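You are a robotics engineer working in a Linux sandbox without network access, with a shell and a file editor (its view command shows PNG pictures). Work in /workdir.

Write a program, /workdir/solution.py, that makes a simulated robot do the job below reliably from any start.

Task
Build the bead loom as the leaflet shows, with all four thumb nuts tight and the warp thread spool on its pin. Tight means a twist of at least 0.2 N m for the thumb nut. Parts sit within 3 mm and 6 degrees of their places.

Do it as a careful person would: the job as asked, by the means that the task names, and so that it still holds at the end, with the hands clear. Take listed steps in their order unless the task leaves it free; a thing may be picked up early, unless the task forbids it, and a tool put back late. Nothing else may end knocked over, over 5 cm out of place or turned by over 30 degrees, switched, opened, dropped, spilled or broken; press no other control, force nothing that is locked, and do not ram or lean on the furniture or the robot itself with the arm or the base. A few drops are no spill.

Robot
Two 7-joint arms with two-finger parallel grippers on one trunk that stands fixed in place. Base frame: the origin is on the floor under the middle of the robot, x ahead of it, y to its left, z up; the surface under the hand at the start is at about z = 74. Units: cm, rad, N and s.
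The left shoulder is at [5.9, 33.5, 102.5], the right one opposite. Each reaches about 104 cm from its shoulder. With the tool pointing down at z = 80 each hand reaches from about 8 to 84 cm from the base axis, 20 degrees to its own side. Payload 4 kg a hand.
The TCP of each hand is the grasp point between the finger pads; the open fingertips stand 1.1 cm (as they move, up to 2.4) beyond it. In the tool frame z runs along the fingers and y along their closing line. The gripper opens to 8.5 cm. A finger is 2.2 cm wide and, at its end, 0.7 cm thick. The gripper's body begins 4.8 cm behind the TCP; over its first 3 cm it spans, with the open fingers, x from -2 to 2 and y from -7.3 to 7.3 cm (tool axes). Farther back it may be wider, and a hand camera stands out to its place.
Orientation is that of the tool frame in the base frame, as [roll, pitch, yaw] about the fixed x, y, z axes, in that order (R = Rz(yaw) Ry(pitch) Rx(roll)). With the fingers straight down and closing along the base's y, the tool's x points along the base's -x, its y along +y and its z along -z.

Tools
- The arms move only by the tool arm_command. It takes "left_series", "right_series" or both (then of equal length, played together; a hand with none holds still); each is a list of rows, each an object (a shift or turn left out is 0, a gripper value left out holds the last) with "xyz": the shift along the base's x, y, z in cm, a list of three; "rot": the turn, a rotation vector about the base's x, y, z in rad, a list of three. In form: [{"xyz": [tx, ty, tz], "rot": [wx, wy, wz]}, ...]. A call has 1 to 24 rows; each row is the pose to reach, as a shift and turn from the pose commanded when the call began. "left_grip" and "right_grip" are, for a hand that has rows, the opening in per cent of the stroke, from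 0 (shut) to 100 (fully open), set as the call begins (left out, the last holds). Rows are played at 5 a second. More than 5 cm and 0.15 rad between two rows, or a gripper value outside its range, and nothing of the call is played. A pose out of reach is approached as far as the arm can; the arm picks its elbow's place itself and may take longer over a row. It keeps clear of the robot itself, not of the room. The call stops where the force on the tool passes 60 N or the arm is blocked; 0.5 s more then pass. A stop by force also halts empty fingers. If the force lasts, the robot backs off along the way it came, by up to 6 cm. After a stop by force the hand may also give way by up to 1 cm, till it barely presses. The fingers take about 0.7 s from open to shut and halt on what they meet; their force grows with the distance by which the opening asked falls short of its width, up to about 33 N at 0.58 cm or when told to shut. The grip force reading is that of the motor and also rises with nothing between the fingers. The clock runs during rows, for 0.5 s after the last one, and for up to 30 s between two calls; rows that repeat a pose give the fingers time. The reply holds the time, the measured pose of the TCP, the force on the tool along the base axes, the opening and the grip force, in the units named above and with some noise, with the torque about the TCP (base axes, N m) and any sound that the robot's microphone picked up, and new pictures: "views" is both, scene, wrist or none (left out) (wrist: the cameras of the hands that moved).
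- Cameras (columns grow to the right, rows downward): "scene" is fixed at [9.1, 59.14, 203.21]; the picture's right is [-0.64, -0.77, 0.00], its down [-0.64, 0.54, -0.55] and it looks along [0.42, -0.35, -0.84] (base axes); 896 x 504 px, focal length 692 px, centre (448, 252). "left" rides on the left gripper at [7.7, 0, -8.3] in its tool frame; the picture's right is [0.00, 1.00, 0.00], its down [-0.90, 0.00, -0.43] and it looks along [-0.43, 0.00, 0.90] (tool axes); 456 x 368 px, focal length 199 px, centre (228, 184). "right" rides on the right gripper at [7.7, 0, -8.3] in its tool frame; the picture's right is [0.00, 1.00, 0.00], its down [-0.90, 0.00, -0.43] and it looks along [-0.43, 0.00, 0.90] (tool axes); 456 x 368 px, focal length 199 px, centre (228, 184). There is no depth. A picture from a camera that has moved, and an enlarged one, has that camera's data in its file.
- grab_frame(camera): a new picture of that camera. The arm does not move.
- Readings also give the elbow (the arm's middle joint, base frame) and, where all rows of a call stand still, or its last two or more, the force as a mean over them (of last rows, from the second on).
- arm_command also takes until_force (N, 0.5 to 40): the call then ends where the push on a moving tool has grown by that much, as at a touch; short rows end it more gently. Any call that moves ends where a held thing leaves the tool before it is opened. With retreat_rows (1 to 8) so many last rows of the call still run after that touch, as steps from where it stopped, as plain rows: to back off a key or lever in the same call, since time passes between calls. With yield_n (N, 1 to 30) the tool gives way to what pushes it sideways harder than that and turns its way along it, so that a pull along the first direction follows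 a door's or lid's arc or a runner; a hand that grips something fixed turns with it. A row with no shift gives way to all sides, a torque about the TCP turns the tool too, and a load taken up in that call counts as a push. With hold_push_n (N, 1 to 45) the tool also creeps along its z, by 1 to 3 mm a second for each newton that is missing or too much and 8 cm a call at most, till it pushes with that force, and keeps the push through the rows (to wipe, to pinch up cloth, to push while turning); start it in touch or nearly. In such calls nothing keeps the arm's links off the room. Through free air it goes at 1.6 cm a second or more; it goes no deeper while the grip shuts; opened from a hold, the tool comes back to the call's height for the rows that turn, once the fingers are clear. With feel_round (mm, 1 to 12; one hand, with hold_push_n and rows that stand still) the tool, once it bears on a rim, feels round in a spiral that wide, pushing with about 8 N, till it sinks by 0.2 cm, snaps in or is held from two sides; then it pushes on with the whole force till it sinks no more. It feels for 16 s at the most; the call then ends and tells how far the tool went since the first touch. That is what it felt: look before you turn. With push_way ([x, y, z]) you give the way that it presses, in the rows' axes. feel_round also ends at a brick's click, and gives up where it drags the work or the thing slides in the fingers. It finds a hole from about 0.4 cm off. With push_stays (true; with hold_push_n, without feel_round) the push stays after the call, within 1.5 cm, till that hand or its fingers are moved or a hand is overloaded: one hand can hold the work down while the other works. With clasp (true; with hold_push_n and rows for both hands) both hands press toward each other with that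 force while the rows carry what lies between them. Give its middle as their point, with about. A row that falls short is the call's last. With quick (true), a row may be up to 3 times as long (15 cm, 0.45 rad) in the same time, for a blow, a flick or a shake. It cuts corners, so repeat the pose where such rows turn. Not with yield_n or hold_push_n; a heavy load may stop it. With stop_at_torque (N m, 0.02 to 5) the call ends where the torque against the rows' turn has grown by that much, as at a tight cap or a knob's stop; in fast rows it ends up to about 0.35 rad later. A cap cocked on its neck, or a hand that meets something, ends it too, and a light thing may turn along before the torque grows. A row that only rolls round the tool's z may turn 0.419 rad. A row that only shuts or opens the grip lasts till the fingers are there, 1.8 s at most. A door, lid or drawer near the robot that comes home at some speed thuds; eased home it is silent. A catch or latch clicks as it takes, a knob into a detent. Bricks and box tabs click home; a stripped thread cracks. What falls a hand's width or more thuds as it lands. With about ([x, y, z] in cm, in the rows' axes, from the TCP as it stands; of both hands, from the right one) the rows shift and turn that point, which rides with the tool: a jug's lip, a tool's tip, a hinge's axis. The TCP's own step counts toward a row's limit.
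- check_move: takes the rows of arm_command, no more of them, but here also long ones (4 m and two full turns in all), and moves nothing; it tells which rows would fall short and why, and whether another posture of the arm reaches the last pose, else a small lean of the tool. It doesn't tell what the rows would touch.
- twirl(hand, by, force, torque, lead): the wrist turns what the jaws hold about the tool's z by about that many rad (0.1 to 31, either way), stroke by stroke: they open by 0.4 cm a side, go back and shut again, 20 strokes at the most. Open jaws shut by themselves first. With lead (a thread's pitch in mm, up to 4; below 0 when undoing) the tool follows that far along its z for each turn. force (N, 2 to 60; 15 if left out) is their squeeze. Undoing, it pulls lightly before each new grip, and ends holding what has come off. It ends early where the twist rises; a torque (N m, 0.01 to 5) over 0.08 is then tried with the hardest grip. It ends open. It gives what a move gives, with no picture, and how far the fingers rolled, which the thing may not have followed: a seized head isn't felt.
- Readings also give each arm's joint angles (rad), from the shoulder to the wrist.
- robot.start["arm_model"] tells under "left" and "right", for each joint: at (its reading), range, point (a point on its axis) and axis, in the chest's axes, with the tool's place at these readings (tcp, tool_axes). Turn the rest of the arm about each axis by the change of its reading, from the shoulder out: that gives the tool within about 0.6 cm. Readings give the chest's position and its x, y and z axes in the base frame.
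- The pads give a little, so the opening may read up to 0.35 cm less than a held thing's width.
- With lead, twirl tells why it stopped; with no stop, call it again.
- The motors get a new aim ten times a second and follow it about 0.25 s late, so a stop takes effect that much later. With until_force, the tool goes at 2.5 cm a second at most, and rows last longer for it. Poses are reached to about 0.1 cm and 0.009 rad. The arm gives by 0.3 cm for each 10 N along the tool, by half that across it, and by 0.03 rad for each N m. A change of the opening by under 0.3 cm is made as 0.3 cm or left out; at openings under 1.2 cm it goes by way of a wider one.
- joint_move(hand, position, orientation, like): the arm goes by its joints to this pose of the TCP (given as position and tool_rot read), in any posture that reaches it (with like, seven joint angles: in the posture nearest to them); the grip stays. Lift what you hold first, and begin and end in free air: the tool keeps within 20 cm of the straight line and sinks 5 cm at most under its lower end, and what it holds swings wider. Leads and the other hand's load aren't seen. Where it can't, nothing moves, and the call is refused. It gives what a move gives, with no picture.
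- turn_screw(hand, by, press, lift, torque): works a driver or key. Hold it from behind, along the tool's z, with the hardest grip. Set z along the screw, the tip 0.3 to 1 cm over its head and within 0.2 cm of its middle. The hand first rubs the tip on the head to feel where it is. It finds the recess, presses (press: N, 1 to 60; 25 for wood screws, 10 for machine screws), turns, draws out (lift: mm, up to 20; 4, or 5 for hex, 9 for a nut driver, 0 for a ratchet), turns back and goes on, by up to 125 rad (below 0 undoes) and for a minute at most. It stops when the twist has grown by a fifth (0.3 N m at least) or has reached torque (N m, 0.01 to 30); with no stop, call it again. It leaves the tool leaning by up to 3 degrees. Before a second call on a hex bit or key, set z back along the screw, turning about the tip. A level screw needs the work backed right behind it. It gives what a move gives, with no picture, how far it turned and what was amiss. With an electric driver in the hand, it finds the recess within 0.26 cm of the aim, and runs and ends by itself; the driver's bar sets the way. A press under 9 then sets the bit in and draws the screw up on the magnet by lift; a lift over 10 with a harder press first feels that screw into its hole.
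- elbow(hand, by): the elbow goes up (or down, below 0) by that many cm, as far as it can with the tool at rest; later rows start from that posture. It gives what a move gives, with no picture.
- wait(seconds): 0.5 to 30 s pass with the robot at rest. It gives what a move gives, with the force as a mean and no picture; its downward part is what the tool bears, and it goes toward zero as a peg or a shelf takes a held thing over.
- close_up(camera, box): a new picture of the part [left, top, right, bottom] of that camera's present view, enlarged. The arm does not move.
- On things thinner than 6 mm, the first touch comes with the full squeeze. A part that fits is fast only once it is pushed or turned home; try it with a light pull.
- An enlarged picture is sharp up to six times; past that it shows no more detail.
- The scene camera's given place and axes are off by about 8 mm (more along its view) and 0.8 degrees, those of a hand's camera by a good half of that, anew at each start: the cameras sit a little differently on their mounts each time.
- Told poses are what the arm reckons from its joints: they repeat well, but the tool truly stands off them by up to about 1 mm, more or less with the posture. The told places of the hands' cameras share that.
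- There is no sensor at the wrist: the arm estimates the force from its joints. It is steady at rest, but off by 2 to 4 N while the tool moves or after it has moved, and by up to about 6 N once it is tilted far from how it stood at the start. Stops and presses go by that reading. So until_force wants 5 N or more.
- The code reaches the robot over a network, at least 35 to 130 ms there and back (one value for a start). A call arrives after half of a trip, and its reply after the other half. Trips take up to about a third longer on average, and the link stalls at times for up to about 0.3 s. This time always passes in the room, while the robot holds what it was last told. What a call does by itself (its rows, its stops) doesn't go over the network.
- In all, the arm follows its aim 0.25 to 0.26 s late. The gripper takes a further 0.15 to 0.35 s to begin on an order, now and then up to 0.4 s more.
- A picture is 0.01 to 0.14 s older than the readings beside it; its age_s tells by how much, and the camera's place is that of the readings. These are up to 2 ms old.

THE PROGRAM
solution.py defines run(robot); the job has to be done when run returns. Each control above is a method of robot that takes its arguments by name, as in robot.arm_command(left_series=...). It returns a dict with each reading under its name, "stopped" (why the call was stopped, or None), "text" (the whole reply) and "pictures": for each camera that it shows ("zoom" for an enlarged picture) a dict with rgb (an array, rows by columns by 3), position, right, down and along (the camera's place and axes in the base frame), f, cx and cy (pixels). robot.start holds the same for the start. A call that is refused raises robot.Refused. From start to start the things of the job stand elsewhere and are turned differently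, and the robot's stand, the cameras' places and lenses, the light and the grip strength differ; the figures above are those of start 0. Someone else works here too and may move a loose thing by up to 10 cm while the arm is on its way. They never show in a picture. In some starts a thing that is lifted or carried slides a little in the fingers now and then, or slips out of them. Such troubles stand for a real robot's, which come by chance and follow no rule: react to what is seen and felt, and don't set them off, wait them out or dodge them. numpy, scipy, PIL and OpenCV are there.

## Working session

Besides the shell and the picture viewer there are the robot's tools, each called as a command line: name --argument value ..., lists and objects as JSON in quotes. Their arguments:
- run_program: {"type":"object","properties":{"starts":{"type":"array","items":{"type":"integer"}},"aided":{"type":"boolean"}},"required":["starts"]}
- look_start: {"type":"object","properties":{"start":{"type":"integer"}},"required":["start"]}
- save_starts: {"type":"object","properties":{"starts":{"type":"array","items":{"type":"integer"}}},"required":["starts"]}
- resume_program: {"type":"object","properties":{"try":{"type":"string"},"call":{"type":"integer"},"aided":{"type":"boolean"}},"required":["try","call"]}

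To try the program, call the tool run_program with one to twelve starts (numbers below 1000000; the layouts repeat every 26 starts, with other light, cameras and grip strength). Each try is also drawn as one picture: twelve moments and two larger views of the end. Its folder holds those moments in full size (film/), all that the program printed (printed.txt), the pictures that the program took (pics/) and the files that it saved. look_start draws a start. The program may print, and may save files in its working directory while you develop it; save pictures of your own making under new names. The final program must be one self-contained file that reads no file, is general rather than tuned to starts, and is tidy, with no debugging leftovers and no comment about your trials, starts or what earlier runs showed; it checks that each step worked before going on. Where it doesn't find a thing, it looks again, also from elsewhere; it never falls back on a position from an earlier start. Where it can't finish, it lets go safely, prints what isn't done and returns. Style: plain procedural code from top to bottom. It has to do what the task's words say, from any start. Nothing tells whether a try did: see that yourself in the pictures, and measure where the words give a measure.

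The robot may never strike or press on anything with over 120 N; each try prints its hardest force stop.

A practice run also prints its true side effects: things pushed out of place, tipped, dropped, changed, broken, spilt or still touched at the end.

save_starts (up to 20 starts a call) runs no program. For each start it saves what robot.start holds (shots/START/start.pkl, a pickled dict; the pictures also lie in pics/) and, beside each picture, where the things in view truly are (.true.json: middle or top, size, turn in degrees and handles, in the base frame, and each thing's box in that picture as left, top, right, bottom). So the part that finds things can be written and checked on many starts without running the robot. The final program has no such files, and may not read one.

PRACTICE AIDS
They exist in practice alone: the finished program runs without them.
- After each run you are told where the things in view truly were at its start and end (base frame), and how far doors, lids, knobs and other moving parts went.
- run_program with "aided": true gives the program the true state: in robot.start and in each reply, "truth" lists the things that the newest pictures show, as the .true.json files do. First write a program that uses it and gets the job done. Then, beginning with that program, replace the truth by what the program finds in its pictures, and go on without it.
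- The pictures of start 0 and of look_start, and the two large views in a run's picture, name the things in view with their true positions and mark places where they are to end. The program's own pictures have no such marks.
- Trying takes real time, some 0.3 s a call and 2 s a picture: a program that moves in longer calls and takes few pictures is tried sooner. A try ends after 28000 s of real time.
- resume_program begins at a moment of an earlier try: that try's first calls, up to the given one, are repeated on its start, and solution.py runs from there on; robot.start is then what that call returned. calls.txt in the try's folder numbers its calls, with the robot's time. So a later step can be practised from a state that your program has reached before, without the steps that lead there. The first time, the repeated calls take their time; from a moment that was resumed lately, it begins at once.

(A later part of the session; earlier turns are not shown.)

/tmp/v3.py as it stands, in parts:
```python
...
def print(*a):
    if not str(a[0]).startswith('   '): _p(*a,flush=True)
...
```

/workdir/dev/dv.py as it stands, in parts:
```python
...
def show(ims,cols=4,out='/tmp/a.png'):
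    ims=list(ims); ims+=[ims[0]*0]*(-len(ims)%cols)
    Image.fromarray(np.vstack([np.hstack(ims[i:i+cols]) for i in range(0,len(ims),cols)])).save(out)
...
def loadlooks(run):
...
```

run_program --starts '[37,40,27,35]' --aided true

```text
start 37: the program ran to its end; ended at 2078 s after 1020 calls; force stops 0; side effects: none; picture: runs/024_start37/film.png
truly, at the start (base frame, cm): loom base middle [59.1, -2.8, 77.9], turned -88.0 degrees; loom side middle [55.8, 31.7, 76.0], turned 0.0 degrees; loom top rail middle [57.4, 18.4, 74.6], turned -1.0 degrees; warp roller middle [54.1, -28.6, 75.3], turned 97.0 degrees; spring bridge middle [52.4, -38.1, 75.7], turned -59.0 degrees; loom side middle [58.4, 44.3, 76.0], turned 147.0 degrees; loom top rail middle [63.8, 26.7, 74.6], turned -179.0 degrees; warp roller middle [69.6, -30.0, 75.3], turned 53.0 degrees; spring bridge middle [70.5, -43.9, 75.7], turned -136.0 degrees; warp thread spool middle [53.7, -45.6, 76.6], turned -26.0 degrees; thumb nut middle [45.3, 12.0, 74.8], turned 24.0 degrees; thumb nut middle [73.3, -21.1, 74.8], turned -163.0 degrees; thumb nut middle [74.3, -11.6, 74.8], turned -42.0 degrees; thumb nut middle [47.5, -14.2, 74.8], turned 147.0 degrees
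truly, at the end (base frame, cm): 
The loom isn't finished: a rail couldn't be fitted; a rail isn't fitted; a rail isn't fitted.

start 40: the program ran to its end; ended at 2142 s after 1055 calls; force stops 0; side effects: none; picture: runs/024_start40/film.png
truly, at the start (base frame, cm): loom base middle [63.8, 11.8, 77.9], turned -86.0 degrees; loom side middle [58.1, 47.2, 76.0], turned 180.0 degrees; loom top rail middle [60.2, 33.5, 74.6], turned 0.0 degrees; warp roller middle [78.2, 18.9, 75.3], turned -155.0 degrees; spring bridge middle [48.0, -11.0, 75.7], turned -11.0 degrees; loom side middle [63.3, 59.2, 76.0], turned 154.0 degrees; loom top rail middle [73.6, 41.5, 74.6], turned -5.0 degrees; warp roller middle [71.6, -29.7, 75.3], turned -13.0 degrees; spring bridge middle [48.0, 3.4, 75.7], turned 49.0 degrees; warp thread spool middle [58.6, -21.4, 76.6], turned 111.0 degrees; thumb nut middle [45.7, 17.3, 74.8], turned -83.0 degrees; thumb nut middle [48.2, 21.9, 74.8], turned 97.0 degrees; thumb nut middle [49.1, 27.9, 74.8], turned 166.0 degrees; thumb nut middle [59.9, -12.1, 74.8], turned -154.0 degrees
truly, at the end (base frame, cm): loom base middle [63.4, 12.5, 77.9], turned -85.0 degrees; loom side middle [58.6, 14.8, 77.8], turned 96.0 degrees; loom top rail middle [77.0, 14.9, 74.6], turned 95.0 degrees; warp roller middle [62.1, 27.7, 79.3], turned 96.0 degrees; spring bridge middle [63.2, 24.7, 79.3], turned 93.0 degrees; loom side middle [67.6, 15.7, 77.8], turned 95.0 degrees; loom top rail middle [72.0, 14.5, 74.8], turned -87.0 degrees; warp roller middle [64.2, 2.8, 79.3], turned -85.0 degrees; spring bridge middle [63.9, 6.2, 80.3], turned 96.0 degrees; warp thread spool middle [58.6, -21.4, 76.6], turned 111.0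 degrees; thumb nut middle [45.7, 17.3, 74.8], turned -83.0 degrees; thumb nut middle [48.2, 21.9, 74.8], turned 97.0 degrees; thumb nut middle [49.1, 27.9, 74.8], turned 166.0 degrees; thumb nut middle [59.9, -12.1, 74.8], turned -154.0 degrees
The loom isn't finished: a rail couldn't be fitted; a rail isn't fitted; a rail isn't fitted.

start 27: the program ran to its end; ended at 1486 s after 644 calls; force stops 0; side effects: none; picture: runs/024_start27/film.png
truly, at the start (base frame, cm): loom base middle [62.8, 9.9, 77.9], turned -93.0 degrees; loom side middle [60.9, 44.8, 76.0], turned -2.0 degrees; loom top rail middle [68.3, 33.7, 74.6], turned 2.0 degrees; warp roller middle [76.0, -16.6, 75.3], turned 126.0 degrees; spring bridge middle [74.7, -37.5, 75.7], turned -67.0 degrees; loom side middle [65.0, 57.9, 76.0], turned 171.0 degrees; loom top rail middle [65.6, 38.5, 74.6], turned 1.0 degrees; warp roller middle [77.3, -1.7, 75.3], turned 156.0 degrees; spring bridge middle [60.7, -18.4, 75.7], turned -59.0 degrees; warp thread spool middle [49.4, -16.7, 76.6], turned -20.0 degrees; thumb nut middle [48.5, 24.8, 74.8], turned -58.0 degrees; thumb nut middle [76.4, 16.4, 74.8], turned -85.0 degrees; thumb nut middle [81.8, 12.0, 74.8], turned 160.0 degrees; thumb nut middle [49.3, 13.1, 74.8], turned -26.0 degrees
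truly, at the end (base frame, cm): loom base middle [63.0, 9.9, 77.9], turned -93.0 degrees; loom side middle [58.6, 12.9, 77.8], turned -94.0 degrees; loom top rail middle [56.1, 17.4, 74.8], turned -93.0 degrees; warp roller middle [64.0, 25.2, 79.3], turned 87.0 degrees; spring bridge middle [63.3, 21.9, 80.3], turned -93.0 degrees; loom side middle [67.6, 12.5, 77.8], turned 86.0 degrees; loom top rail middle [67.6, 12.3, 80.4], turned -94.0 degrees; warp roller middle [62.3, 0.2, 79.3], turned 87.0 degrees; spring bridge middle [62.4, 3.5, 80.3], turned -93.0 degrees; warp thread spool middle [49.4, -16.7, 76.6], turned -20.0 degrees; thumb nut middle [48.5, 24.8, 74.8], turned -58.0 degrees; thumb nut middle [76.9, 9.0, 74.8], turned -96.0 degrees; thumb nut middle [81.8, 12.0, 74.8], turned 160.0 degrees; thumb nut middle [49.3, 13.1, 74.8], turned -26.0 degrees
The loom isn't finished: a rail couldn't be fitted; a rail isn't fitted.

start 35: the program ran to its end; ended at 2154 s after 1020 calls; force stops 0; side effects: none; picture: runs/024_start35/film.png
truly, at the start (base frame, cm): loom base middle [53.8, 3.1, 77.9], turned -90.0 degrees; loom side middle [50.7, 45.1, 76.0], turned 2.0 degrees; loom top rail middle [52.8, 27.2, 74.6], turned -6.0 degrees; warp roller middle [70.8, -35.6, 75.3], turned 80.0 degrees; spring bridge middle [44.2, -39.1, 75.7], turned -84.0 degrees; loom side middle [47.1, 56.7, 76.0], turned -166.0 degrees; loom top rail middle [55.6, 38.2, 74.6], turned -5.0 degrees; warp roller middle [65.1, -19.3, 75.3], turned 167.0 degrees; spring bridge middle [45.2, -21.4, 75.7], turned 131.0 degrees; warp thread spool middle [42.2, -7.7, 76.6], turned 102.0 degrees; thumb nut middle [43.5, 16.1, 74.8], turned 170.0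 degrees; thumb nut middle [36.0, 3.4, 74.8], turned -55.0 degrees; thumb nut middle [65.3, 15.7, 74.8], turned -26.0 degrees; thumb nut middle [42.3, -2.2, 74.8], turned 104.0 degrees; loom leaflet middle [83.0, 13.6, 87.3], turned -86.0 degrees
truly, at the end (base frame, cm): loom base middle [53.0, 3.7, 77.9], turned -90.0 degrees; loom side middle [57.5, 6.4, 77.8], turned -91.0 degrees; loom top rail middle [59.1, 29.0, 74.6], turned 136.0 degrees; warp roller middle [52.9, -6.0, 79.3], turned 90.0 degrees; spring bridge middle [52.9, -2.7, 80.3], turned -90.0 degrees; loom side middle [48.5, 6.5, 77.8], turned 89.0 degrees; loom top rail middle [67.0, -3.0, 74.6], turned 89.0 degrees; warp roller middle [53.4, 18.9, 79.3], turned 90.0 degrees; spring bridge middle [53.3, 15.7, 80.3], turned 90.0 degrees; warp thread spool middle [42.2, -7.7, 76.6], turned 102.0 degrees; thumb nut middle [43.5, 16.1, 74.8], turned 170.0 degrees; thumb nut middle [36.0, 3.4, 74.8], turned -55.0 degrees; thumb nut middle [65.4, 15.8, 74.8], turned -29.0 degrees; thumb nut middle [42.3, -2.2, 74.8], turned 104.0 degrees
The loom isn't finished: a rail couldn't be fitted; a rail isn't fitted; a rail isn't fitted.
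```

```bash
cd /workdir; for s in 37 40 27 35; do echo == $s; grep -E "DROP|OFFSET|slide|stray |relay|Trying|rests|\] fit|seated|loom is|SLID" runs/024_start$s/log.txt | cut -c1-150 | head -75; done
```

```text
== 37
[43 123] fit side left cost 0.00 [55.718 31.678 76.   ] -> [63.49   0.206] 3.4000000000000004 2.6
[57 155] DROP side [([66.8, 0.6, 76.0], -86.0, 0)]
[57 155] Trying again: dropped on purpose.
[75 197]    rests side [66.723  0.433 76.   ] 0.96 0 1.63
[75 197] fit side left cost 0.00 [58.465 44.229 76.   ] -> [63.56   0.158] 3.4000000000000004 2.6
[96 235]    seated 0.84 [0.138 0.023 0.   ] [ 0.    -0.     0.001]
[96 235] relay left rail [57.405 18.26  74.6  ] -> [57. 21.] cost 0.0 True 0 0
[110 260] relay right side [66.753  0.409 76.   ] -> [ 63. -47.] cost 5.1 False 0 0
[115 272] Trying again: there is no room to take the side.
[115 272] slide right side [66.695  0.503 76.   ] [ 0.662 -1.001  0.   ]
[141 340]    rests side [67.473 -0.374 76.   ] 0.94 0 1.63
[141 340] fit side left cost 2.25 [67.473 -0.374 76.   ] -> [54.568 -0.219] 2.7 2.6
[151 361] Trying again: the side has slipped out of the fingers.
[169 402]    rests side [67.994 -0.441 76.   ] 0.95 0 1.65
[169 402] fit side right cost 2.25 [67.994 -0.441 76.   ] -> [54.577 -0.231] 3.4000000000000004 2.6
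[193 447]    seated 0.94 [-0.002 -0.009  0.   ] [0.    0.    0.001]
[193 447] fit roller right cost 0.00 [ 54.065 -28.692  75.269] -> [ 59.566 -12.515] 4.2 3.4
[201 463] OFFSET roller 0.5905546099726382
[229 524] Trying again: the roller doesn't go in.
[236 535] fit roller right cost 0.45 [ 53.    -27.     75.269] -> [ 59.552 -12.452] 4.2 3.4
[257 567]    seated 0.89 [ 0.243 -0.013 -0.   ] [-0. -0. -0.]
[257 567] fit roller right cost 0.45 [ 69.589 -30.07   75.269] -> [58.483 12.366] 4.2 3.4
[278 600]    seated 0.93 [-0.056 -0.018 -0.   ] [-0.    -0.     0.001]
[278 600] fit bridge right cost 0.00 [ 52.244 -38.298  75.675] -> [59.495 -9.233] 3.2 2.4
[286 615] OFFSET bridge 0.655079650129347
[299 632]    seated 0.71 [ 0.123  0.032 -0.   ] [ 0.     0.    -0.004]
[299 632] fit bridge right cost 0.45 [ 70.52  -44.046  75.675] -> [58.584  9.104] 3.2 2.4
[307 647] OFFSET bridge -0.6843153885324507
[320 665]    seated 0.75 [-0.466 -0.014  0.   ] [0.    0.    0.007]
[324 675]    seated 0.82 [-0.743  0.014  0.   ] [0.    0.    0.007]
[324 675] Trying again: the bridge doesn't sit right.
[324 675] relay left bridge [57.82   9.109 80.277] -> [47.  3.] cost 0.0 True 0 0
[336 700] fit bridge left cost 0.00 [47.     3.    75.675] -> [58.563  9.132] 3.2 2.4
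[357 732]    seated 0.91 [ 0.012 -0.061 -0.   ] [-0.    -0.    -0.006]
[357 732] fit rail left cost 0.00 [56.975 20.983 74.6  ] -> [63.541  0.13 ] 3.4000000000000004 2.6
[369 753] DROP rail [([69.9, 2.1, 74.6], -87.0, 180)]
[369 753] Trying again: dropped on purpose.
[387 794]    rests rail [69.934  1.956 74.6  ] 0.98 0 1.63
[387 794] fit rail left cost 0.00 [63.881 26.642 74.6  ] -> [63.538  0.147] 3.4000000000000004 2.6
[413 846]    SLID
[423 872] Trying again: the rail doesn't go in.
[426 876]    SLID
[430 884] fit rail left cost 0.45 [71.  23.  74.6] -> [63.543  0.094] 3.4000000000000004 2.6
[456 932]    SLID
[466 958] Trying again: the rail doesn't go in.
[469 962]    SLID
[473 969] fit rail left cost 0.00 [71.  23.  74.6] -> [63.561  0.089] 3.4000000000000004 2.6
[499 1019]    SLID
[509 1045] Trying again: the rail doesn't go in.
[516 1056] fit rail left cost 0.90 [69.916  1.935 74.6  ] -> [63.576  0.079] 2.7 2.6
[552 1132] Trying again: the rail doesn't go in.
[559 1143] fit rail left cost 0.45 [71.022 23.106 74.6  ] -> [63.537  0.039] 3.4000000000000004 2.6
[595 1218] Trying again: the rail doesn't go in.
[602 1229] fit rail left cost 1.35 [73.053  6.949 74.6  ] -> [63.553  0.074] 3.4000000000000004 2.6
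[638 1304] Trying again: the rail doesn't go in.
[645 1315] fit rail left cost 0.90 [73.   7.  74.6] -> [63.546  0.008] 3.4000000000000004 2.6
[681 1389] Trying again: the rail doesn't go in.
[688 1400] fit rail left cost 1.50 [71.098 23.049 74.6  ] -> [63.467  0.017] 3.4000000000000004 2.6
[724 1476] Trying again: the rail doesn't go in.
[731 1487] fit rail left cost 1.80 [72.987  7.052 74.6  ] -> [63.486 -0.018] 3.4000000000000004 2.6
[767 1562] Trying again: the rail doesn't go in.
[774 1573] fit rail left cost 1.35 [73.   7.  74.6] -> [63.406  0.039] 3.4000000000000004 2.6
[810 1647] Trying again: the rail doesn't go in.
[817 1658] fit rail left cost 1.95 [73.   7.  74.6] -> [63.437  0.035] 3.4000000000000004 2.6
[853 1734] Trying again: the rail doesn't go in.
[860 1745] fit rail left cost 1.95 [71.023 22.903 74.6  ] -> [63.451 -0.   ] 3.4000000000000004 2.6
[869 1762] Trying again: the rail has slipped out of the fingers.
[888 1802]    rests rail [71.089 22.793 74.6  ] 0.99 0 2.01
[888 1802] fit rail left cost 0.00 [71.089 22.793 74.6  ] -> [63.433  0.094] 3.4000000000000004 2.6
[914 1855]    SLID
[924 1881] Trying again: the rail doesn't go in.
[931 1892] fit rail left cost 1.50 [71.  23.  74.6] -> [63.48  -0.004] 3.4000000000000004 2.6
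[967 1970] Trying again: the rail doesn't go in.
[974 1981] fit rail left cost 2.25 [73.058  6.997 74.6  ] -> [63.467 -0.11 ] 3.4000000000000004 2.6
[1010 2059] Trying again: the rail doesn't go in.
== 40
[43 123] fit side left cost 0.00 [58.294 47.265 76.   ] -> [68.177 14.782] 3.4000000000000004 2.6
[57 154] DROP side [([73.5, 15.0, 74.8], 98.0, 90)]
[57 154] Trying again: dropped on purpose.
[75 195]    rests side [73.519 15.099 74.8  ] 0.98 1.5707963267948966 1.72
[75 195] fit side left cost 0.00 [63.358 59.285 76.   ] -> [68.074 14.972] 3.4000000000000004 2.6
[98 241]    seated 0.97 [-0.054  0.018  0.   ] [-0.  0. -0.]
[98 241] relay left side [73.519 15.099 74.8  ] -> [68.551 49.051] cost 12.9 False 1.5707963267948966 1.5707963267948966
[112 268] relay left side [69.  51.  74.8] -> [68.955 48.805] cost 3.3 False 1.5707963267948966 0.1
[147 339]    rests side [68.989 48.903 76.   ] 0.97 0 2.92
[147 339] fit side left cost 0.00 [68.989 48.903 76.   ] -> [59.152 14.422] 3.4000000000000004 2.6
[168 378]    seated 0.96 [-0.078  0.007  0.   ] [0. 0. 0.]
[168 378] fit roller right cost 0.45 [ 71.693 -29.833  75.269] -> [64.519  2.17 ] 4.2 3.4
[177 401] OFFSET roller -0.6623410635132185
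[205 463] Trying again: the roller doesn't go in.
[212 474] fit roller right cost 0.90 [ 71.    -11.     75.269] -> [64.532  2.076] 4.2 3.4
[233 504]    seated 0.89 [ 0.001 -0.003 -0.   ] [ 0.    -0.     0.002]
[233 504] fit roller left cost 0.90 [79.045 18.988 75.269] -> [62.822 27.05 ] 4.2 3.4
[243 528] Trying again: the roller has slipped out of the fingers.
[252 546]    rests roller [76.028 17.664 75.269] 0.97 0 1.95
[252 546] fit roller left cost 0.90 [76.028 17.664 75.269] -> [62.678 27.188] 4.2 3.4
[258 563] Trying again: the fingers didn't get hold of the roller.
[267 582]    rests roller [77.365 24.361 75.269] 0.97 0 1.97
[267 582] fit roller left cost 1.35 [77.365 24.361 75.269] -> [62.67  27.188] 4.2 3.4
[292 634]    seated 0.87 [-0.015  0.019 -0.   ] [ 0.    -0.     0.011]
[292 634] fit bridge left cost 0.00 [47.88   3.369 75.675] -> [64.183  5.546] 3.2 2.4
[300 650] OFFSET bridge 0.5447212452500463
[313 667]    seated 0.68 [ 0.152 -0.025 -0.   ] [ 0.    -0.    -0.008]
[313 667] fit bridge left cost 0.00 [ 48.014 -10.985  75.675] -> [63.032 24.003] 3.2 2.4
[321 683] OFFSET bridge 0.6775596390109022
[334 703]    seated 0.59 [ 0.018 -0.007  0.   ] [-0.    -0.    -0.006]
[334 703] fit rail left cost 0.45 [73.64  41.625 74.6  ] -> [68.089 15.015] 3.4000000000000004 2.6
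[346 724] DROP rail [([60.2, 33.5, 74.6], 0.0, 0), ([72.0, 14.5, 74.8], -87.0, 90)]
[346 724] Trying again: dropped on purpose.
[364 765]    rests rail [72.039 14.546 74.8  ] 0.96 1.5707963267948966 1.62
[364 765] fit rail left cost 1.50 [60.19  33.603 74.6  ] -> [68.084 15.037] 2.2 2.6
[400 844] Trying again: the rail doesn't go in.
[407 856] fit rail left cost 1.50 [53.   1.  74.6] -> [68.037 14.945] 3.4000000000000004 2.6
[443 937] Trying again: the rail doesn't go in.
[450 948] fit rail left cost 0.00 [53.   5.  74.6] -> [68.055 14.982] 3.4000000000000004 2.6
[476 996]    SLID
[486 1022] Trying again: the rail doesn't go in.
[493 1033] fit rail left cost 0.45 [53.   5.  74.6] -> [68.022 14.986] 3.4000000000000004 2.6
[529 1107] Trying again: the rail doesn't go in.
[536 1118] fit rail left cost 0.00 [53.   5.  74.6] -> [68.037 15.008] 3.4000000000000004 2.6
[562 1168]    SLID
[572 1193] Trying again: the rail doesn't go in.
[579 1205] fit rail left cost 0.90 [53.   5.  74.6] -> [67.985 15.05 ] 3.4000000000000004 2.6
[615 1278] Trying again: the rail doesn't go in.
[622 1289] fit rail left cost 0.45 [53.   5.  74.6] -> [67.976 15.087] 3.4000000000000004 2.6
[658 1363] Trying again: the rail doesn't go in.
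[665 1374] fit rail left cost 1.35 [73.  35.  74.6] -> [67.961 15.188] 3.4000000000000004 2.6
[701 1449] Trying again: the rail doesn't go in.
[708 1459] fit rail left cost 1.80 [77.  17.  74.6] -> [67.952 15.176] 3.4000000000000004 2.6
[744 1534] Trying again: the rail doesn't go in.
[751 1545] fit rail left cost 2.25 [77.  15.  74.6] -> [67.905 15.253] 3.4000000000000004 2.6
[787 1618] Trying again: the rail doesn't go in.
[794 1629] fit rail left cost 0.90 [77.  15.  74.6] -> [67.887 15.246] 3.4000000000000004 2.6
[830 1703] Trying again: the rail doesn't go in.
[837 1714] fit rail left cost 1.35 [77.  17.  74.6] -> [67.845 15.292] 3.4000000000000004 2.6
[873 1787] Trying again: the rail doesn't go in.
[880 1797] fit rail left cost 1.80 [77.  17.  74.6] -> [67.782 15.418] 3.4000000000000004 2.6
[916 1871] Trying again: the rail doesn't go in.
[923 1882] fit rail left cost 2.25 [77.  15.  74.6] -> [67.749 15.49 ] 3.4000000000000004 2.6
[959 1956] Trying again: the rail doesn't go in.
[966 1966] fit rail left cost 2.40 [77.  15.  74.6] -> [67.657 15.539] 3.4000000000000004 2.6
[1002 2040] Trying again: the rail doesn't go in.
[1009 2050] fit rail left cost 2.85 [77.  17.  74.6] -> [67.648 15.623] 3.4000000000000004 2.6
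[1045 2123] Trying again: the rail doesn't go in.
[1055 2142] The loom isn't finished: a rail couldn't be fitted; a rail isn't fitted; a rail isn't fitted.
== 27
[43 121] fit side left cost 0.00 [61.083 44.874 76.   ] -> [67.571 12.478] 3.4000000000000004 2.6
[57 154] DROP side [([70.6, 12.2, 76.0], -93.0, 0)]
[57 154] Trying again: dropped on purpose.
[75 195]    rests side [70.693 12.196 76.   ] 0.97 0 1.51
[75 195] fit side left cost 0.00 [65.138 57.931 76.   ] -> [67.531 12.499] 3.4000000000000004 2.6
[96 232]    seated 0.98 [-0.024  0.001  0.   ] [0. 0. 0.]
[96 232] slide left side [70.693 12.196 76.   ] [ 1.001 -0.662  0.   ]
[120 298]    rests side [71.684 11.667 76.   ] 0.90 0 1.48
[130 319]    rests nut [74.302 10.848 74.8  ] 0.90 0 -0.84
[138 338] fit side left cost 1.80 [71.722 11.654 76.   ] -> [58.545 12.95 ] 2.7 2.6
[161 378]    seated 0.98 [ 0.049 -0.002  0.   ] [ 0.    -0.    -0.001]
[161 378] relay right roller [ 76.059 -16.674  75.269] -> [ 75. -17.] cost 0.9 True 0 0
[177 413] fit roller left cost 1.35 [ 75.    -17.     75.269] -> [63.848 25.14 ] 4.2 3.4
[186 434] OFFSET roller -0.6909320468237921
[214 494] Trying again: the roller doesn't go in.
[221 508] fit roller left cost 0.90 [77.    23.    75.269] -> [63.747 25.111] 4.2 3.4
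[242 541]    seated 0.91 [ 0.085 -0.019 -0.   ] [-0.    -0.     0.001]
[242 541] fit roller right cost 1.80 [77.449 -1.675 75.269] -> [62.244  0.17 ] 4.2 3.4
[264 582]    seated 0.85 [-0.086 -0.005 -0.   ] [-0.    -0.     0.002]
[264 582] fit bridge right cost 1.80 [ 74.871 -37.633  75.675] -> [63.713 21.858] 3.2 2.4
[272 599] OFFSET bridge -0.4771739570049135
[285 618]    seated 0.71 [ 0.085 -0.043  0.   ] [-0.    -0.    -0.006]
[285 618] fit bridge right cost 0.45 [ 60.67  -18.559  75.675] -> [62.508  3.56 ] 3.2 2.4
[293 632] OFFSET bridge 0.4821889615166767
[306 649]    seated 0.82 [ 0.34   0.029 -0.   ] [-0.    -0.     0.011]
[310 659]    seated 0.79 [ 0.338 -0.002  0.   ] [-0.    -0.     0.015]
[310 659] Trying again: the bridge doesn't sit right.
[310 659] relay left bridge [62.906  3.516 80.275] -> [51. -3.] cost 0.0 True 0 0
[322 684] fit bridge left cost 0.00 [51.    -3.    75.675] -> [62.57   3.539] 3.2 2.4
[343 715]    seated 0.76 [-0.24  -0.013  0.   ] [ 0.    -0.    -0.008]
[343 715] fit rail left cost 0.00 [68.314 33.723 74.6  ] -> [67.565 12.381] 3.4000000000000004 2.6
[355 737] DROP rail [([72.0, 12.6, 74.8], -95.0, 90)]
[355 737] Trying again: dropped on purpose.
[373 779]    rests rail [72.122 12.532 74.8  ] 0.97 1.5707963267948966 1.49
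[373 779] fit rail left cost 0.00 [65.752 38.598 74.6  ] -> [67.608 12.453] 3.4000000000000004 2.6
[394 815]    seated 0.98 [-0.061 -0.003  0.   ] [ 0.    -0.     0.001]
[394 815] relay left nut [74.545 10.838 74.8  ] -> [77.  9.] cost 0.4 False 0 0
[408 841] slide left rail [72.126 12.485 74.8  ] [ 2.051 -1.429  0.   ]
[433 916]    rests rail [74.133 11.071 74.8  ] 0.97 1.5707963267948966 -1.61
[433 916] relay left rail [74.133 11.071 74.8  ] -> [69.181 33.413] cost 0.9 False 1.5707963267948966 0.85
[471 996]    rests rail [69.212 33.638 74.6  ] 0.99 0 2.74
[471 996] fit rail left cost 0.00 [69.212 33.638 74.6  ] -> [58.542 13.004] 3.4000000000000004 2.6
[483 1019] DROP rail [([55.1, 13.6, 74.8], -93.0, 90), ([67.5, 12.3, 80.4], -93.0, 0)]
[483 1019] Trying again: dropped on purpose.
[501 1059]    rests rail [55.202 13.53  74.8  ] 0.95 1.5707963267948966 1.51
[501 1059] relay right rail [55.202 13.53  74.8  ] -> [ 68.608 -12.546] cost 17.4 False 1.5707963267948966 1.5707963267948966
[511 1082] Trying again: the fingers didn't get hold of the rail.
[532 1130]    rests rail [56.024 13.569 74.8  ] 0.97 1.5707963267948966 1.51
[532 1130] slide left rail [56.024 13.569 74.8  ] [-0.539  1.072  0.   ]
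[557 1215]    rests rail [55.922 14.552 74.8  ] 0.97 1.5707963267948966 1.51
[557 1215] slide left rail [55.922 14.552 74.8  ] [-0.536  1.074  0.   ]
[582 1296]    rests rail [55.789 15.676 74.8  ] 0.94 1.5707963267948966 1.52
[582 1296] relay left rail [55.789 15.676 74.8  ] -> [60.752 36.453] cost 18.4 False 1.5707963267948966 1.5707963267948966
[589 1314] Trying again: the fingers didn't get hold of the rail.
[609 1356]    rests rail [56.141 15.632 74.8  ] 0.96 1.5707963267948966 1.51
[609 1356] slide left rail [56.141 15.632 74.8  ] [-0.538  1.073  0.   ]
[634 1438]    rests rail [56.154 16.508 74.8  ] 0.96 1.5707963267948966 1.51
[634 1438] slide left rail [56.154 16.508 74.8  ] [-0.535  1.074  0.   ]
[644 1486] The loom isn't finished: a rail couldn't be fitted; a rail isn't fitted.
== 35
[43 126] fit side left cost 0.00 [50.764 45.287 76.   ] -> [58.377  5.944] 3.4000000000000004 2.6
[57 158] DROP side [([63.0, 6.1, 76.0], -89.0, 0)]
[57 158] Trying again: dropped on purpose.
[75 200]    rests side [62.941  6.166 76.   ] 0.97 0 1.58
[75 200] fit side left cost 0.00 [62.941  6.166 76.   ] -> [58.333  6.02 ] 2.7 2.6
[97 239]    seated 0.96 [-0.155  0.009  0.   ] [-0.     0.    -0.001]
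[97 239] fit side left cost 0.00 [47.078 56.812 76.   ] -> [49.371  6.002] 3.4000000000000004 2.6
[118 278]    seated 0.96 [-0.033  0.006  0.   ] [-0.  0.  0.]
[118 278] fit roller right cost 0.45 [ 65.099 -19.321  75.269] -> [53.927 18.507] 4.2 3.4
[128 302] OFFSET roller 0.40043308782822523
[145 335]    seated 0.91 [ 0.224 -0.003 -0.   ] [-0.    -0.     0.009]
[145 335] fit roller right cost 0.00 [ 70.798 -35.695  75.269] -> [53.595 -6.488] 4.2 3.4
[166 368]    seated 0.89 [-0.107 -0.023  0.   ] [-0.     0.     0.003]
[166 368] fit bridge right cost 0.00 [ 45.06  -21.452  75.675] -> [53.91  15.174] 3.2 2.4
[174 382] OFFSET bridge -0.6342866860832566
[187 400]    seated 0.89 [-0.45  -0.019  0.   ] [ 0.     0.    -0.007]
[191 410]    seated 0.84 [-0.602  0.004  0.   ] [ 0.     0.    -0.008]
[191 410] Trying again: the bridge doesn't sit right.
[191 410] relay left bridge [53.413 15.195 80.275] -> [39. 11.] cost 0.0 True 0 0
[203 435] fit bridge left cost 0.00 [39.    11.    75.675] -> [54.015 15.178] 3.2 2.4
[224 466]    seated 0.87 [-0.046  0.015  0.   ] [ 0.    -0.     0.006]
[224 466] fit bridge right cost 0.00 [ 44.211 -39.148  75.675] -> [53.635 -3.159] 3.2 2.4
[233 486] OFFSET bridge -0.4057995301470016
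[246 504]    seated 0.77 [-0.477  0.008  0.   ] [ 0.     0.    -0.009]
[250 514]    seated 0.74 [-0.521  0.001  0.   ] [ 0.     0.    -0.011]
[250 514] Trying again: the bridge doesn't sit right.
[250 514] relay right bridge [53.275 -3.278 80.275] -> [ 53. -21.] cost 0.0 True 0 0
[261 534] fit bridge right cost 0.45 [ 53.    -21.     75.675] -> [53.796 -3.284] 3.2 2.4
[282 566]    seated 0.85 [-0.058  0.009  0.   ] [ 0.     0.    -0.003]
[282 566] fit rail left cost 0.00 [52.829 27.262 74.6  ] -> [58.353  5.778] 3.4000000000000004 2.6
[295 594] DROP rail [([63.6, 5.7, 74.6], -88.0, 180)]
[295 594] Trying again: dropped on purpose.
[313 635]    rests rail [63.596  5.787 74.6  ] 0.99 0 1.60
[313 635] fit rail left cost 0.00 [55.55  38.254 74.6  ] -> [58.305  5.881] 3.4000000000000004 2.6
[349 716] Trying again: the rail doesn't go in.
[356 729] fit rail left cost 0.45 [55.  27.  74.6] -> [58.293  5.871] 3.4000000000000004 2.6
[392 806] Trying again: the rail doesn't go in.
[399 817] fit rail right cost 0.90 [69.  -1.  74.6] -> [58.286  5.866] 3.4000000000000004 2.6
[436 901] Trying again: the rail doesn't go in.
[443 912] fit rail right cost 0.45 [69.  -1.  74.6] -> [58.218  5.805] 3.4000000000000004 2.6
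[479 988] Trying again: the rail doesn't go in.
[486 999] fit rail right cost 1.35 [69.  -3.  74.6] -> [58.17  5.8 ] 3.4000000000000004 2.6
[522 1077] Trying again: the rail doesn't go in.
[529 1088] fit rail left cost 1.35 [69.  -1.  74.6] -> [58.122  5.704] 3.4000000000000004 2.6
[568 1176] Trying again: the rail doesn't go in.
[575 1187] fit rail right cost 0.90 [69.  -3.  74.6] -> [58.009  5.967] 3.4000000000000004 2.6
[613 1274] Trying again: the rail doesn't go in.
[620 1285] fit rail left cost 0.90 [69.  -1.  74.6] -> [58.01   5.829] 3.4000000000000004 2.6
[657 1374] Trying again: the rail doesn't go in.
[664 1385] fit rail right cost 0.45 [69.  -3.  74.6] -> [57.883  6.115] 3.4000000000000004 2.6
[701 1471] Trying again: the rail doesn't go in.
[708 1482] fit rail right cost 0.00 [69.  -7.  74.6] -> [57.883  5.968] 3.4000000000000004 2.6
[744 1558] Trying again: the rail doesn't go in.
[751 1569] fit rail left cost 0.45 [63.624  5.734 74.6  ] -> [57.807  5.962] 2.2 2.6
[789 1657] Trying again: the rail doesn't go in.
[796 1669] fit rail left cost 0.00 [59.  29.  74.6] -> [57.763  6.181] 3.4000000000000004 2.6
[832 1746] Trying again: the rail doesn't go in.
[839 1757] fit rail right cost 0.00 [ 69.006 -10.95   74.6  ] -> [57.682  6.313] 3.4000000000000004 2.6
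[876 1842] Trying again: the rail doesn't go in.
[883 1852] fit rail left cost 0.90 [65.  -3.  74.6] -> [57.64   6.256] 3.4000000000000004 2.6
[920 1937] Trying again: the rail doesn't go in.
[927 1948] fit rail right cost 1.50 [65.  -3.  74.6] -> [57.568  6.424] 3.4000000000000004 2.6
[966 2039] Trying again: the rail doesn't go in.
[973 2050] fit rail left cost 1.50 [59.  29.  74.6] -> [57.542  6.365] 3.4000000000000004 2.6
[1010 2135] Trying again: the rail doesn't go in.
[1020 2154] The loom isn't finished: a rail couldn't be fitted; a rail isn't fitted; a rail isn't fitted.
```

```bash
cd /workdir; sed -n '/^\[313 635\] fit/,/^\[392 806\]/p' runs/024_start35/log.txt | grep -E "pushed|held|fit" | cut -c1-140; for f in runs/015*/log.txt runs/021*/log.txt runs/013*/log.txt runs/022*/log.txt; do awk -v f=$f '/ fit /{if(s!="")print f, s; k=$4; s=""} /pushed/{if(k=="rail")s=s" "$6}' $f; done
```

```text
[313 635] fit rail left cost 0.00 [55.55  38.254 74.6  ] -> [58.305  5.881] 3.4000000000000004 2.6
[323 657]    held 0.96 0.96 [ 0.011 -0.008] -0.000 [0.034 0.051 0.008] w 1.59
[325 659]    held 0.97 0.97 [ 0.01  -0.007] 0.000 [0.034 0.051 0.008] w 1.59
[327 661]    held 0.97 0.97 [ 0.01  -0.009] -0.000 [0.034 0.05  0.008] w 1.59
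[330 666]    pushed 0 left 0.97 [0.051 0.007] [-1.5  1.   2.3]
[332 673]    pushed 0.2 left 0.96 [0.021 0.017] [-1.   0.8  1.2]
[334 680]    pushed 0.35 left 0.94 [0.051 0.017] [-1.8  2.1  1.3]
[336 686]    pushed 0.35 left 0.93 [ 0.031 -0.013] [-1.9  1.3 -0.6]
[339 690]    held 0.84 0.97 [-0.004  0.128] 0.061 [0.032 0.054 0.009] w 1.59
[342 694]    pushed 0 left 0.91 [ 0.038 -0.012] [-1.4  1.5  0.7]
[344 701]    pushed 0.2 left 0.90 [ 0.048 -0.032] [-0.8  0.   0.9]
[346 708]    pushed 0.35 left 0.89 [ 0.038 -0.022] [-1.6  1.4  1.7]
[348 714]    pushed 0.35 left 0.88 [ 0.018 -0.032] [-0.9  0.3  1. ]
[352 721]    held 0.86 0.98 [-0.011  0.171] 0.067 [0.032 0.054 0.01 ] w 1.59
[356 729] fit rail left cost 0.45 [55.  27.  74.6] -> [58.293  5.871] 3.4000000000000004 2.6
[366 747]    held 0.97 0.97 [-0.002  0.043] -0.004 [0.031 0.059 0.011] w 1.59
[368 749]    held 0.95 0.96 [-0.006  0.045] -0.006 [0.031 0.061 0.011] w 1.59
[370 751]    held 0.97 0.97 [-0.001  0.045] -0.004 [0.03  0.06  0.011] w 1.59
[373 756]    pushed 0 left 0.93 [ 0.007 -0.051] [-0.9  0.5  0.4]
[375 763]    pushed 0.2 left 0.93 [ 0.027 -0.031] [-1.5 -0.5  0.4]
[377 769]    pushed 0.35 left 0.91 [0.027 0.039] [-0.5 -0.5  2.1]
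[379 776]    pushed 0.35 left 0.93 [ 0.027 -0.001] [-0.4  0.2  0. ]
[382 780]    held 0.86 0.97 [-0.021  0.165] 0.060 [0.031 0.064 0.014] w 1.59
[385 784]    pushed 0 left 0.91 [ 0.041 -0.059] [-0.8  0.6  1.2]
[387 791]    pushed 0.2 left 0.90 [ 0.031 -0.079] [-1.   0.2  0.6]
[389 798]    pushed 0.35 left 0.91 [-0.009  0.061] [-0.8 -0.1 -0.6]
[391 804]    pushed 0.35 left 0.89 [0.011 0.071] [-0.1 -2.   1.8]
runs/015_start27/log.txt  0.00
runs/015_start27/log.txt  2.17 0.18
runs/015_start30/log.txt  0.91 -0.10
runs/015_start30/log.txt  1.94 -0.01
runs/015_start31/log.txt  -0.02
runs/015_start31/log.txt  0.15
runs/015_start36/log.txt  0.94 -0.06
runs/015_start36/log.txt  -0.02
runs/015_start37/log.txt  -0.02
runs/015_start37/log.txt  2.01 0.64 -0.00
runs/015_start40/log.txt  0.00
runs/015_start40/log.txt  -0.00
runs/015_start43/log.txt  0.00
runs/015_start43/log.txt  2.04 0.04
runs/015_start47/log.txt  2.02 -0.01
runs/015_start47/log.txt  -0.01
runs/021_start36/log.txt  0.96 -0.06
runs/021_start36/log.txt  0.01
runs/021_start57/log.txt  -0.02
runs/021_start57/log.txt  -0.02
runs/021_start66/log.txt  -0.02
runs/021_start66/log.txt  1.96 0.02
runs/021_start72/log.txt  0.00
runs/021_start72/log.txt  2.02 0.01
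runs/013_start27/log.txt  2.01 2.01 0.12
runs/013_start27/log.txt  0.01
runs/013_start29/log.txt  -0.02
runs/013_start29/log.txt  1.11 0.97 -0.05
runs/013_start31/log.txt  2.04 -0.01
runs/013_start31/log.txt  -0.01
runs/013_start35/log.txt  0.93 -0.09
runs/013_start35/log.txt  0.00
runs/013_start36/log.txt  0.92 0.90 -0.10
runs/013_start36/log.txt  -0.00
runs/013_start40/log.txt  0.73 0.13
runs/013_start40/log.txt  -0.01
runs/013_start43/log.txt  0.20
runs/022_start27/log.txt  0.01
runs/022_start27/log.txt  0.00
runs/022_start33/log.txt  1.44 -0.06
runs/022_start33/log.txt  -0.03
runs/022_start35/log.txt  -0.02
runs/022_start35/log.txt  -0.01
```

```bash
cd /workdir; cat > /tmp/v1.py <<'E'
exec(open('dev/dv.py').read())
L=loadlooks('024_start35')
ims=[]
for l in L:
    if l['n'] in (145,166,224,282) or 320<l['n']<341:
        print(l['n'],[(t['name'][-6:],t['centre'],t['yaw'],t.get('tilt'),t.get('size')) for t in l['truth'] if t['name'] in('loom side','spring bridge','warp roller') ])
        ims.append(cv2.resize(l['view']['rgb'].astype(np.uint8),None,fx=1.4,fy=1.4,interpolation=cv2.INTER_CUBIC))
show(ims[:9],3)
E
python3 /tmp/v1.py
```

```text
145 [('m side', [58.3, 6.0, 77.8], -91.0, 0, [29.0, 1.6, 4.0]), ('roller', [70.8, -35.6, 75.3], 80.0, 0, [2.6, 13.8, 2.6]), ('m side', [49.3, 6.0, 77.8], 89.0, 0, [29.0, 1.6, 4.0]), ('roller', [54.3, 18.5, 79.3], 89.0, 0, [2.6, 13.8, 2.6]), ('bridge', [45.2, -21.4, 75.7], 131.0, 0, [1.4, 10.6, 3.5])]
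166 [('m side', [58.3, 6.0, 77.8], -91.0, 0, [29.0, 1.6, 4.0]), ('roller', [53.6, -6.5, 79.3], 90.0, 6, [2.6, 13.8, 2.6]), ('m side', [49.3, 6.0, 77.8], 89.0, 0, [29.0, 1.6, 4.0]), ('roller', [54.3, 18.5, 79.3], 89.0, 0, [2.6, 13.8, 2.6]), ('bridge', [45.2, -21.4, 75.7], 131.0, 0, [1.4, 10.6, 3.5])]
224 [('m side', [58.3, 5.9, 77.8], -91.0, 0, [29.0, 1.6, 4.0]), ('roller', [53.6, -6.6, 79.3], 89.0, 9, [2.6, 13.8, 2.6]), ('m side', [49.3, 6.0, 77.8], 89.0, 0, [29.0, 1.6, 4.0]), ('roller', [54.3, 18.5, 79.3], 89.0, 2, [2.6, 13.8, 2.6]), ('bridge', [54.2, 15.2, 80.3], 89.0, 0, [1.4, 10.6, 3.5])]
282 [('m side', [58.3, 5.9, 77.8], -91.0, 0, [29.0, 1.6, 4.0]), ('roller', [53.6, -6.6, 79.3], 89.0, 9, [2.6, 13.8, 2.6]), ('bridge', [53.7, -3.3, 80.3], -91.0, 0, [1.4, 10.6, 3.5]), ('m side', [49.3, 6.0, 77.8], 89.0, 0, [29.0, 1.6, 4.0]), ('roller', [54.3, 18.5, 79.3], 89.0, 3, [2.6, 13.8, 2.6]), ('bridge', [54.2, 15.1, 80.3], 88.0, 0, [1.4, 10.6, 3.5])]
323 [('m side', [58.3, 5.9, 77.8], -91.0, 0, [29.0, 1.6, 4.0]), ('roller', [53.6, -6.6, 79.3], 89.0, 9, [2.6, 13.8, 2.6]), ('bridge', [53.7, -3.3, 80.3], -91.0, 0, [1.4, 10.6, 3.5]), ('m side', [49.3, 6.0, 77.8], 89.0, 0, [29.0, 1.6, 4.0]), ('roller', [54.3, 18.4, 79.3], 89.0, 9, [2.6, 13.8, 2.6]), ('bridge', [54.2, 15.1, 80.3], 88.0, 0, [1.4, 10.6, 3.5])]
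325 [('m side', [58.3, 5.9, 77.8], -91.0, 0, [29.0, 1.6, 4.0]), ('roller', [53.6, -6.6, 79.3], 89.0, 9, [2.6, 13.8, 2.6]), ('bridge', [53.7, -3.3, 80.3], -91.0, 0, [1.4, 10.6, 3.5]), ('m side', [49.3, 6.0, 77.8], 89.0, 0, [29.0, 1.6, 4.0]), ('roller', [54.3, 18.4, 79.3], 89.0, 9, [2.6, 13.8, 2.6]), ('bridge', [54.2, 15.1, 80.3], 88.0, 0, [1.4, 10.6, 3.5])]
327 [('m side', [58.3, 5.9, 77.8], -91.0, 0, [29.0, 1.6, 4.0]), ('roller', [53.6, -6.6, 79.3], 89.0, 9, [2.6, 13.8, 2.6]), ('bridge', [53.7, -3.3, 80.3], -91.0, 0, [1.4, 10.6, 3.5]), ('m side', [49.3, 6.0, 77.8], 89.0, 0, [29.0, 1.6, 4.0]), ('roller', [54.3, 18.4, 79.3], 89.0, 9, [2.6, 13.8, 2.6]), ('bridge', [54.2, 15.1, 80.3], 88.0, 0, [1.4, 10.6, 3.5])]
339 [('m side', [58.3, 5.9, 77.8], -91.0, 0, [29.0, 1.6, 4.0]), ('roller', [53.6, -6.6, 79.3], 89.0, 9, [2.6, 13.8, 2.6]), ('bridge', [53.7, -3.3, 80.3], -91.0, 0, [1.4, 10.6, 3.5]), ('m side', [49.3, 6.0, 77.8], 89.0, 0, [29.0, 1.6, 4.0]), ('roller', [54.3, 18.4, 79.3], 89.0, 9, [2.6, 13.8, 2.6]), ('bridge', [54.2, 15.2, 80.3], 89.0, 0, [1.4, 10.6, 3.5])]
```

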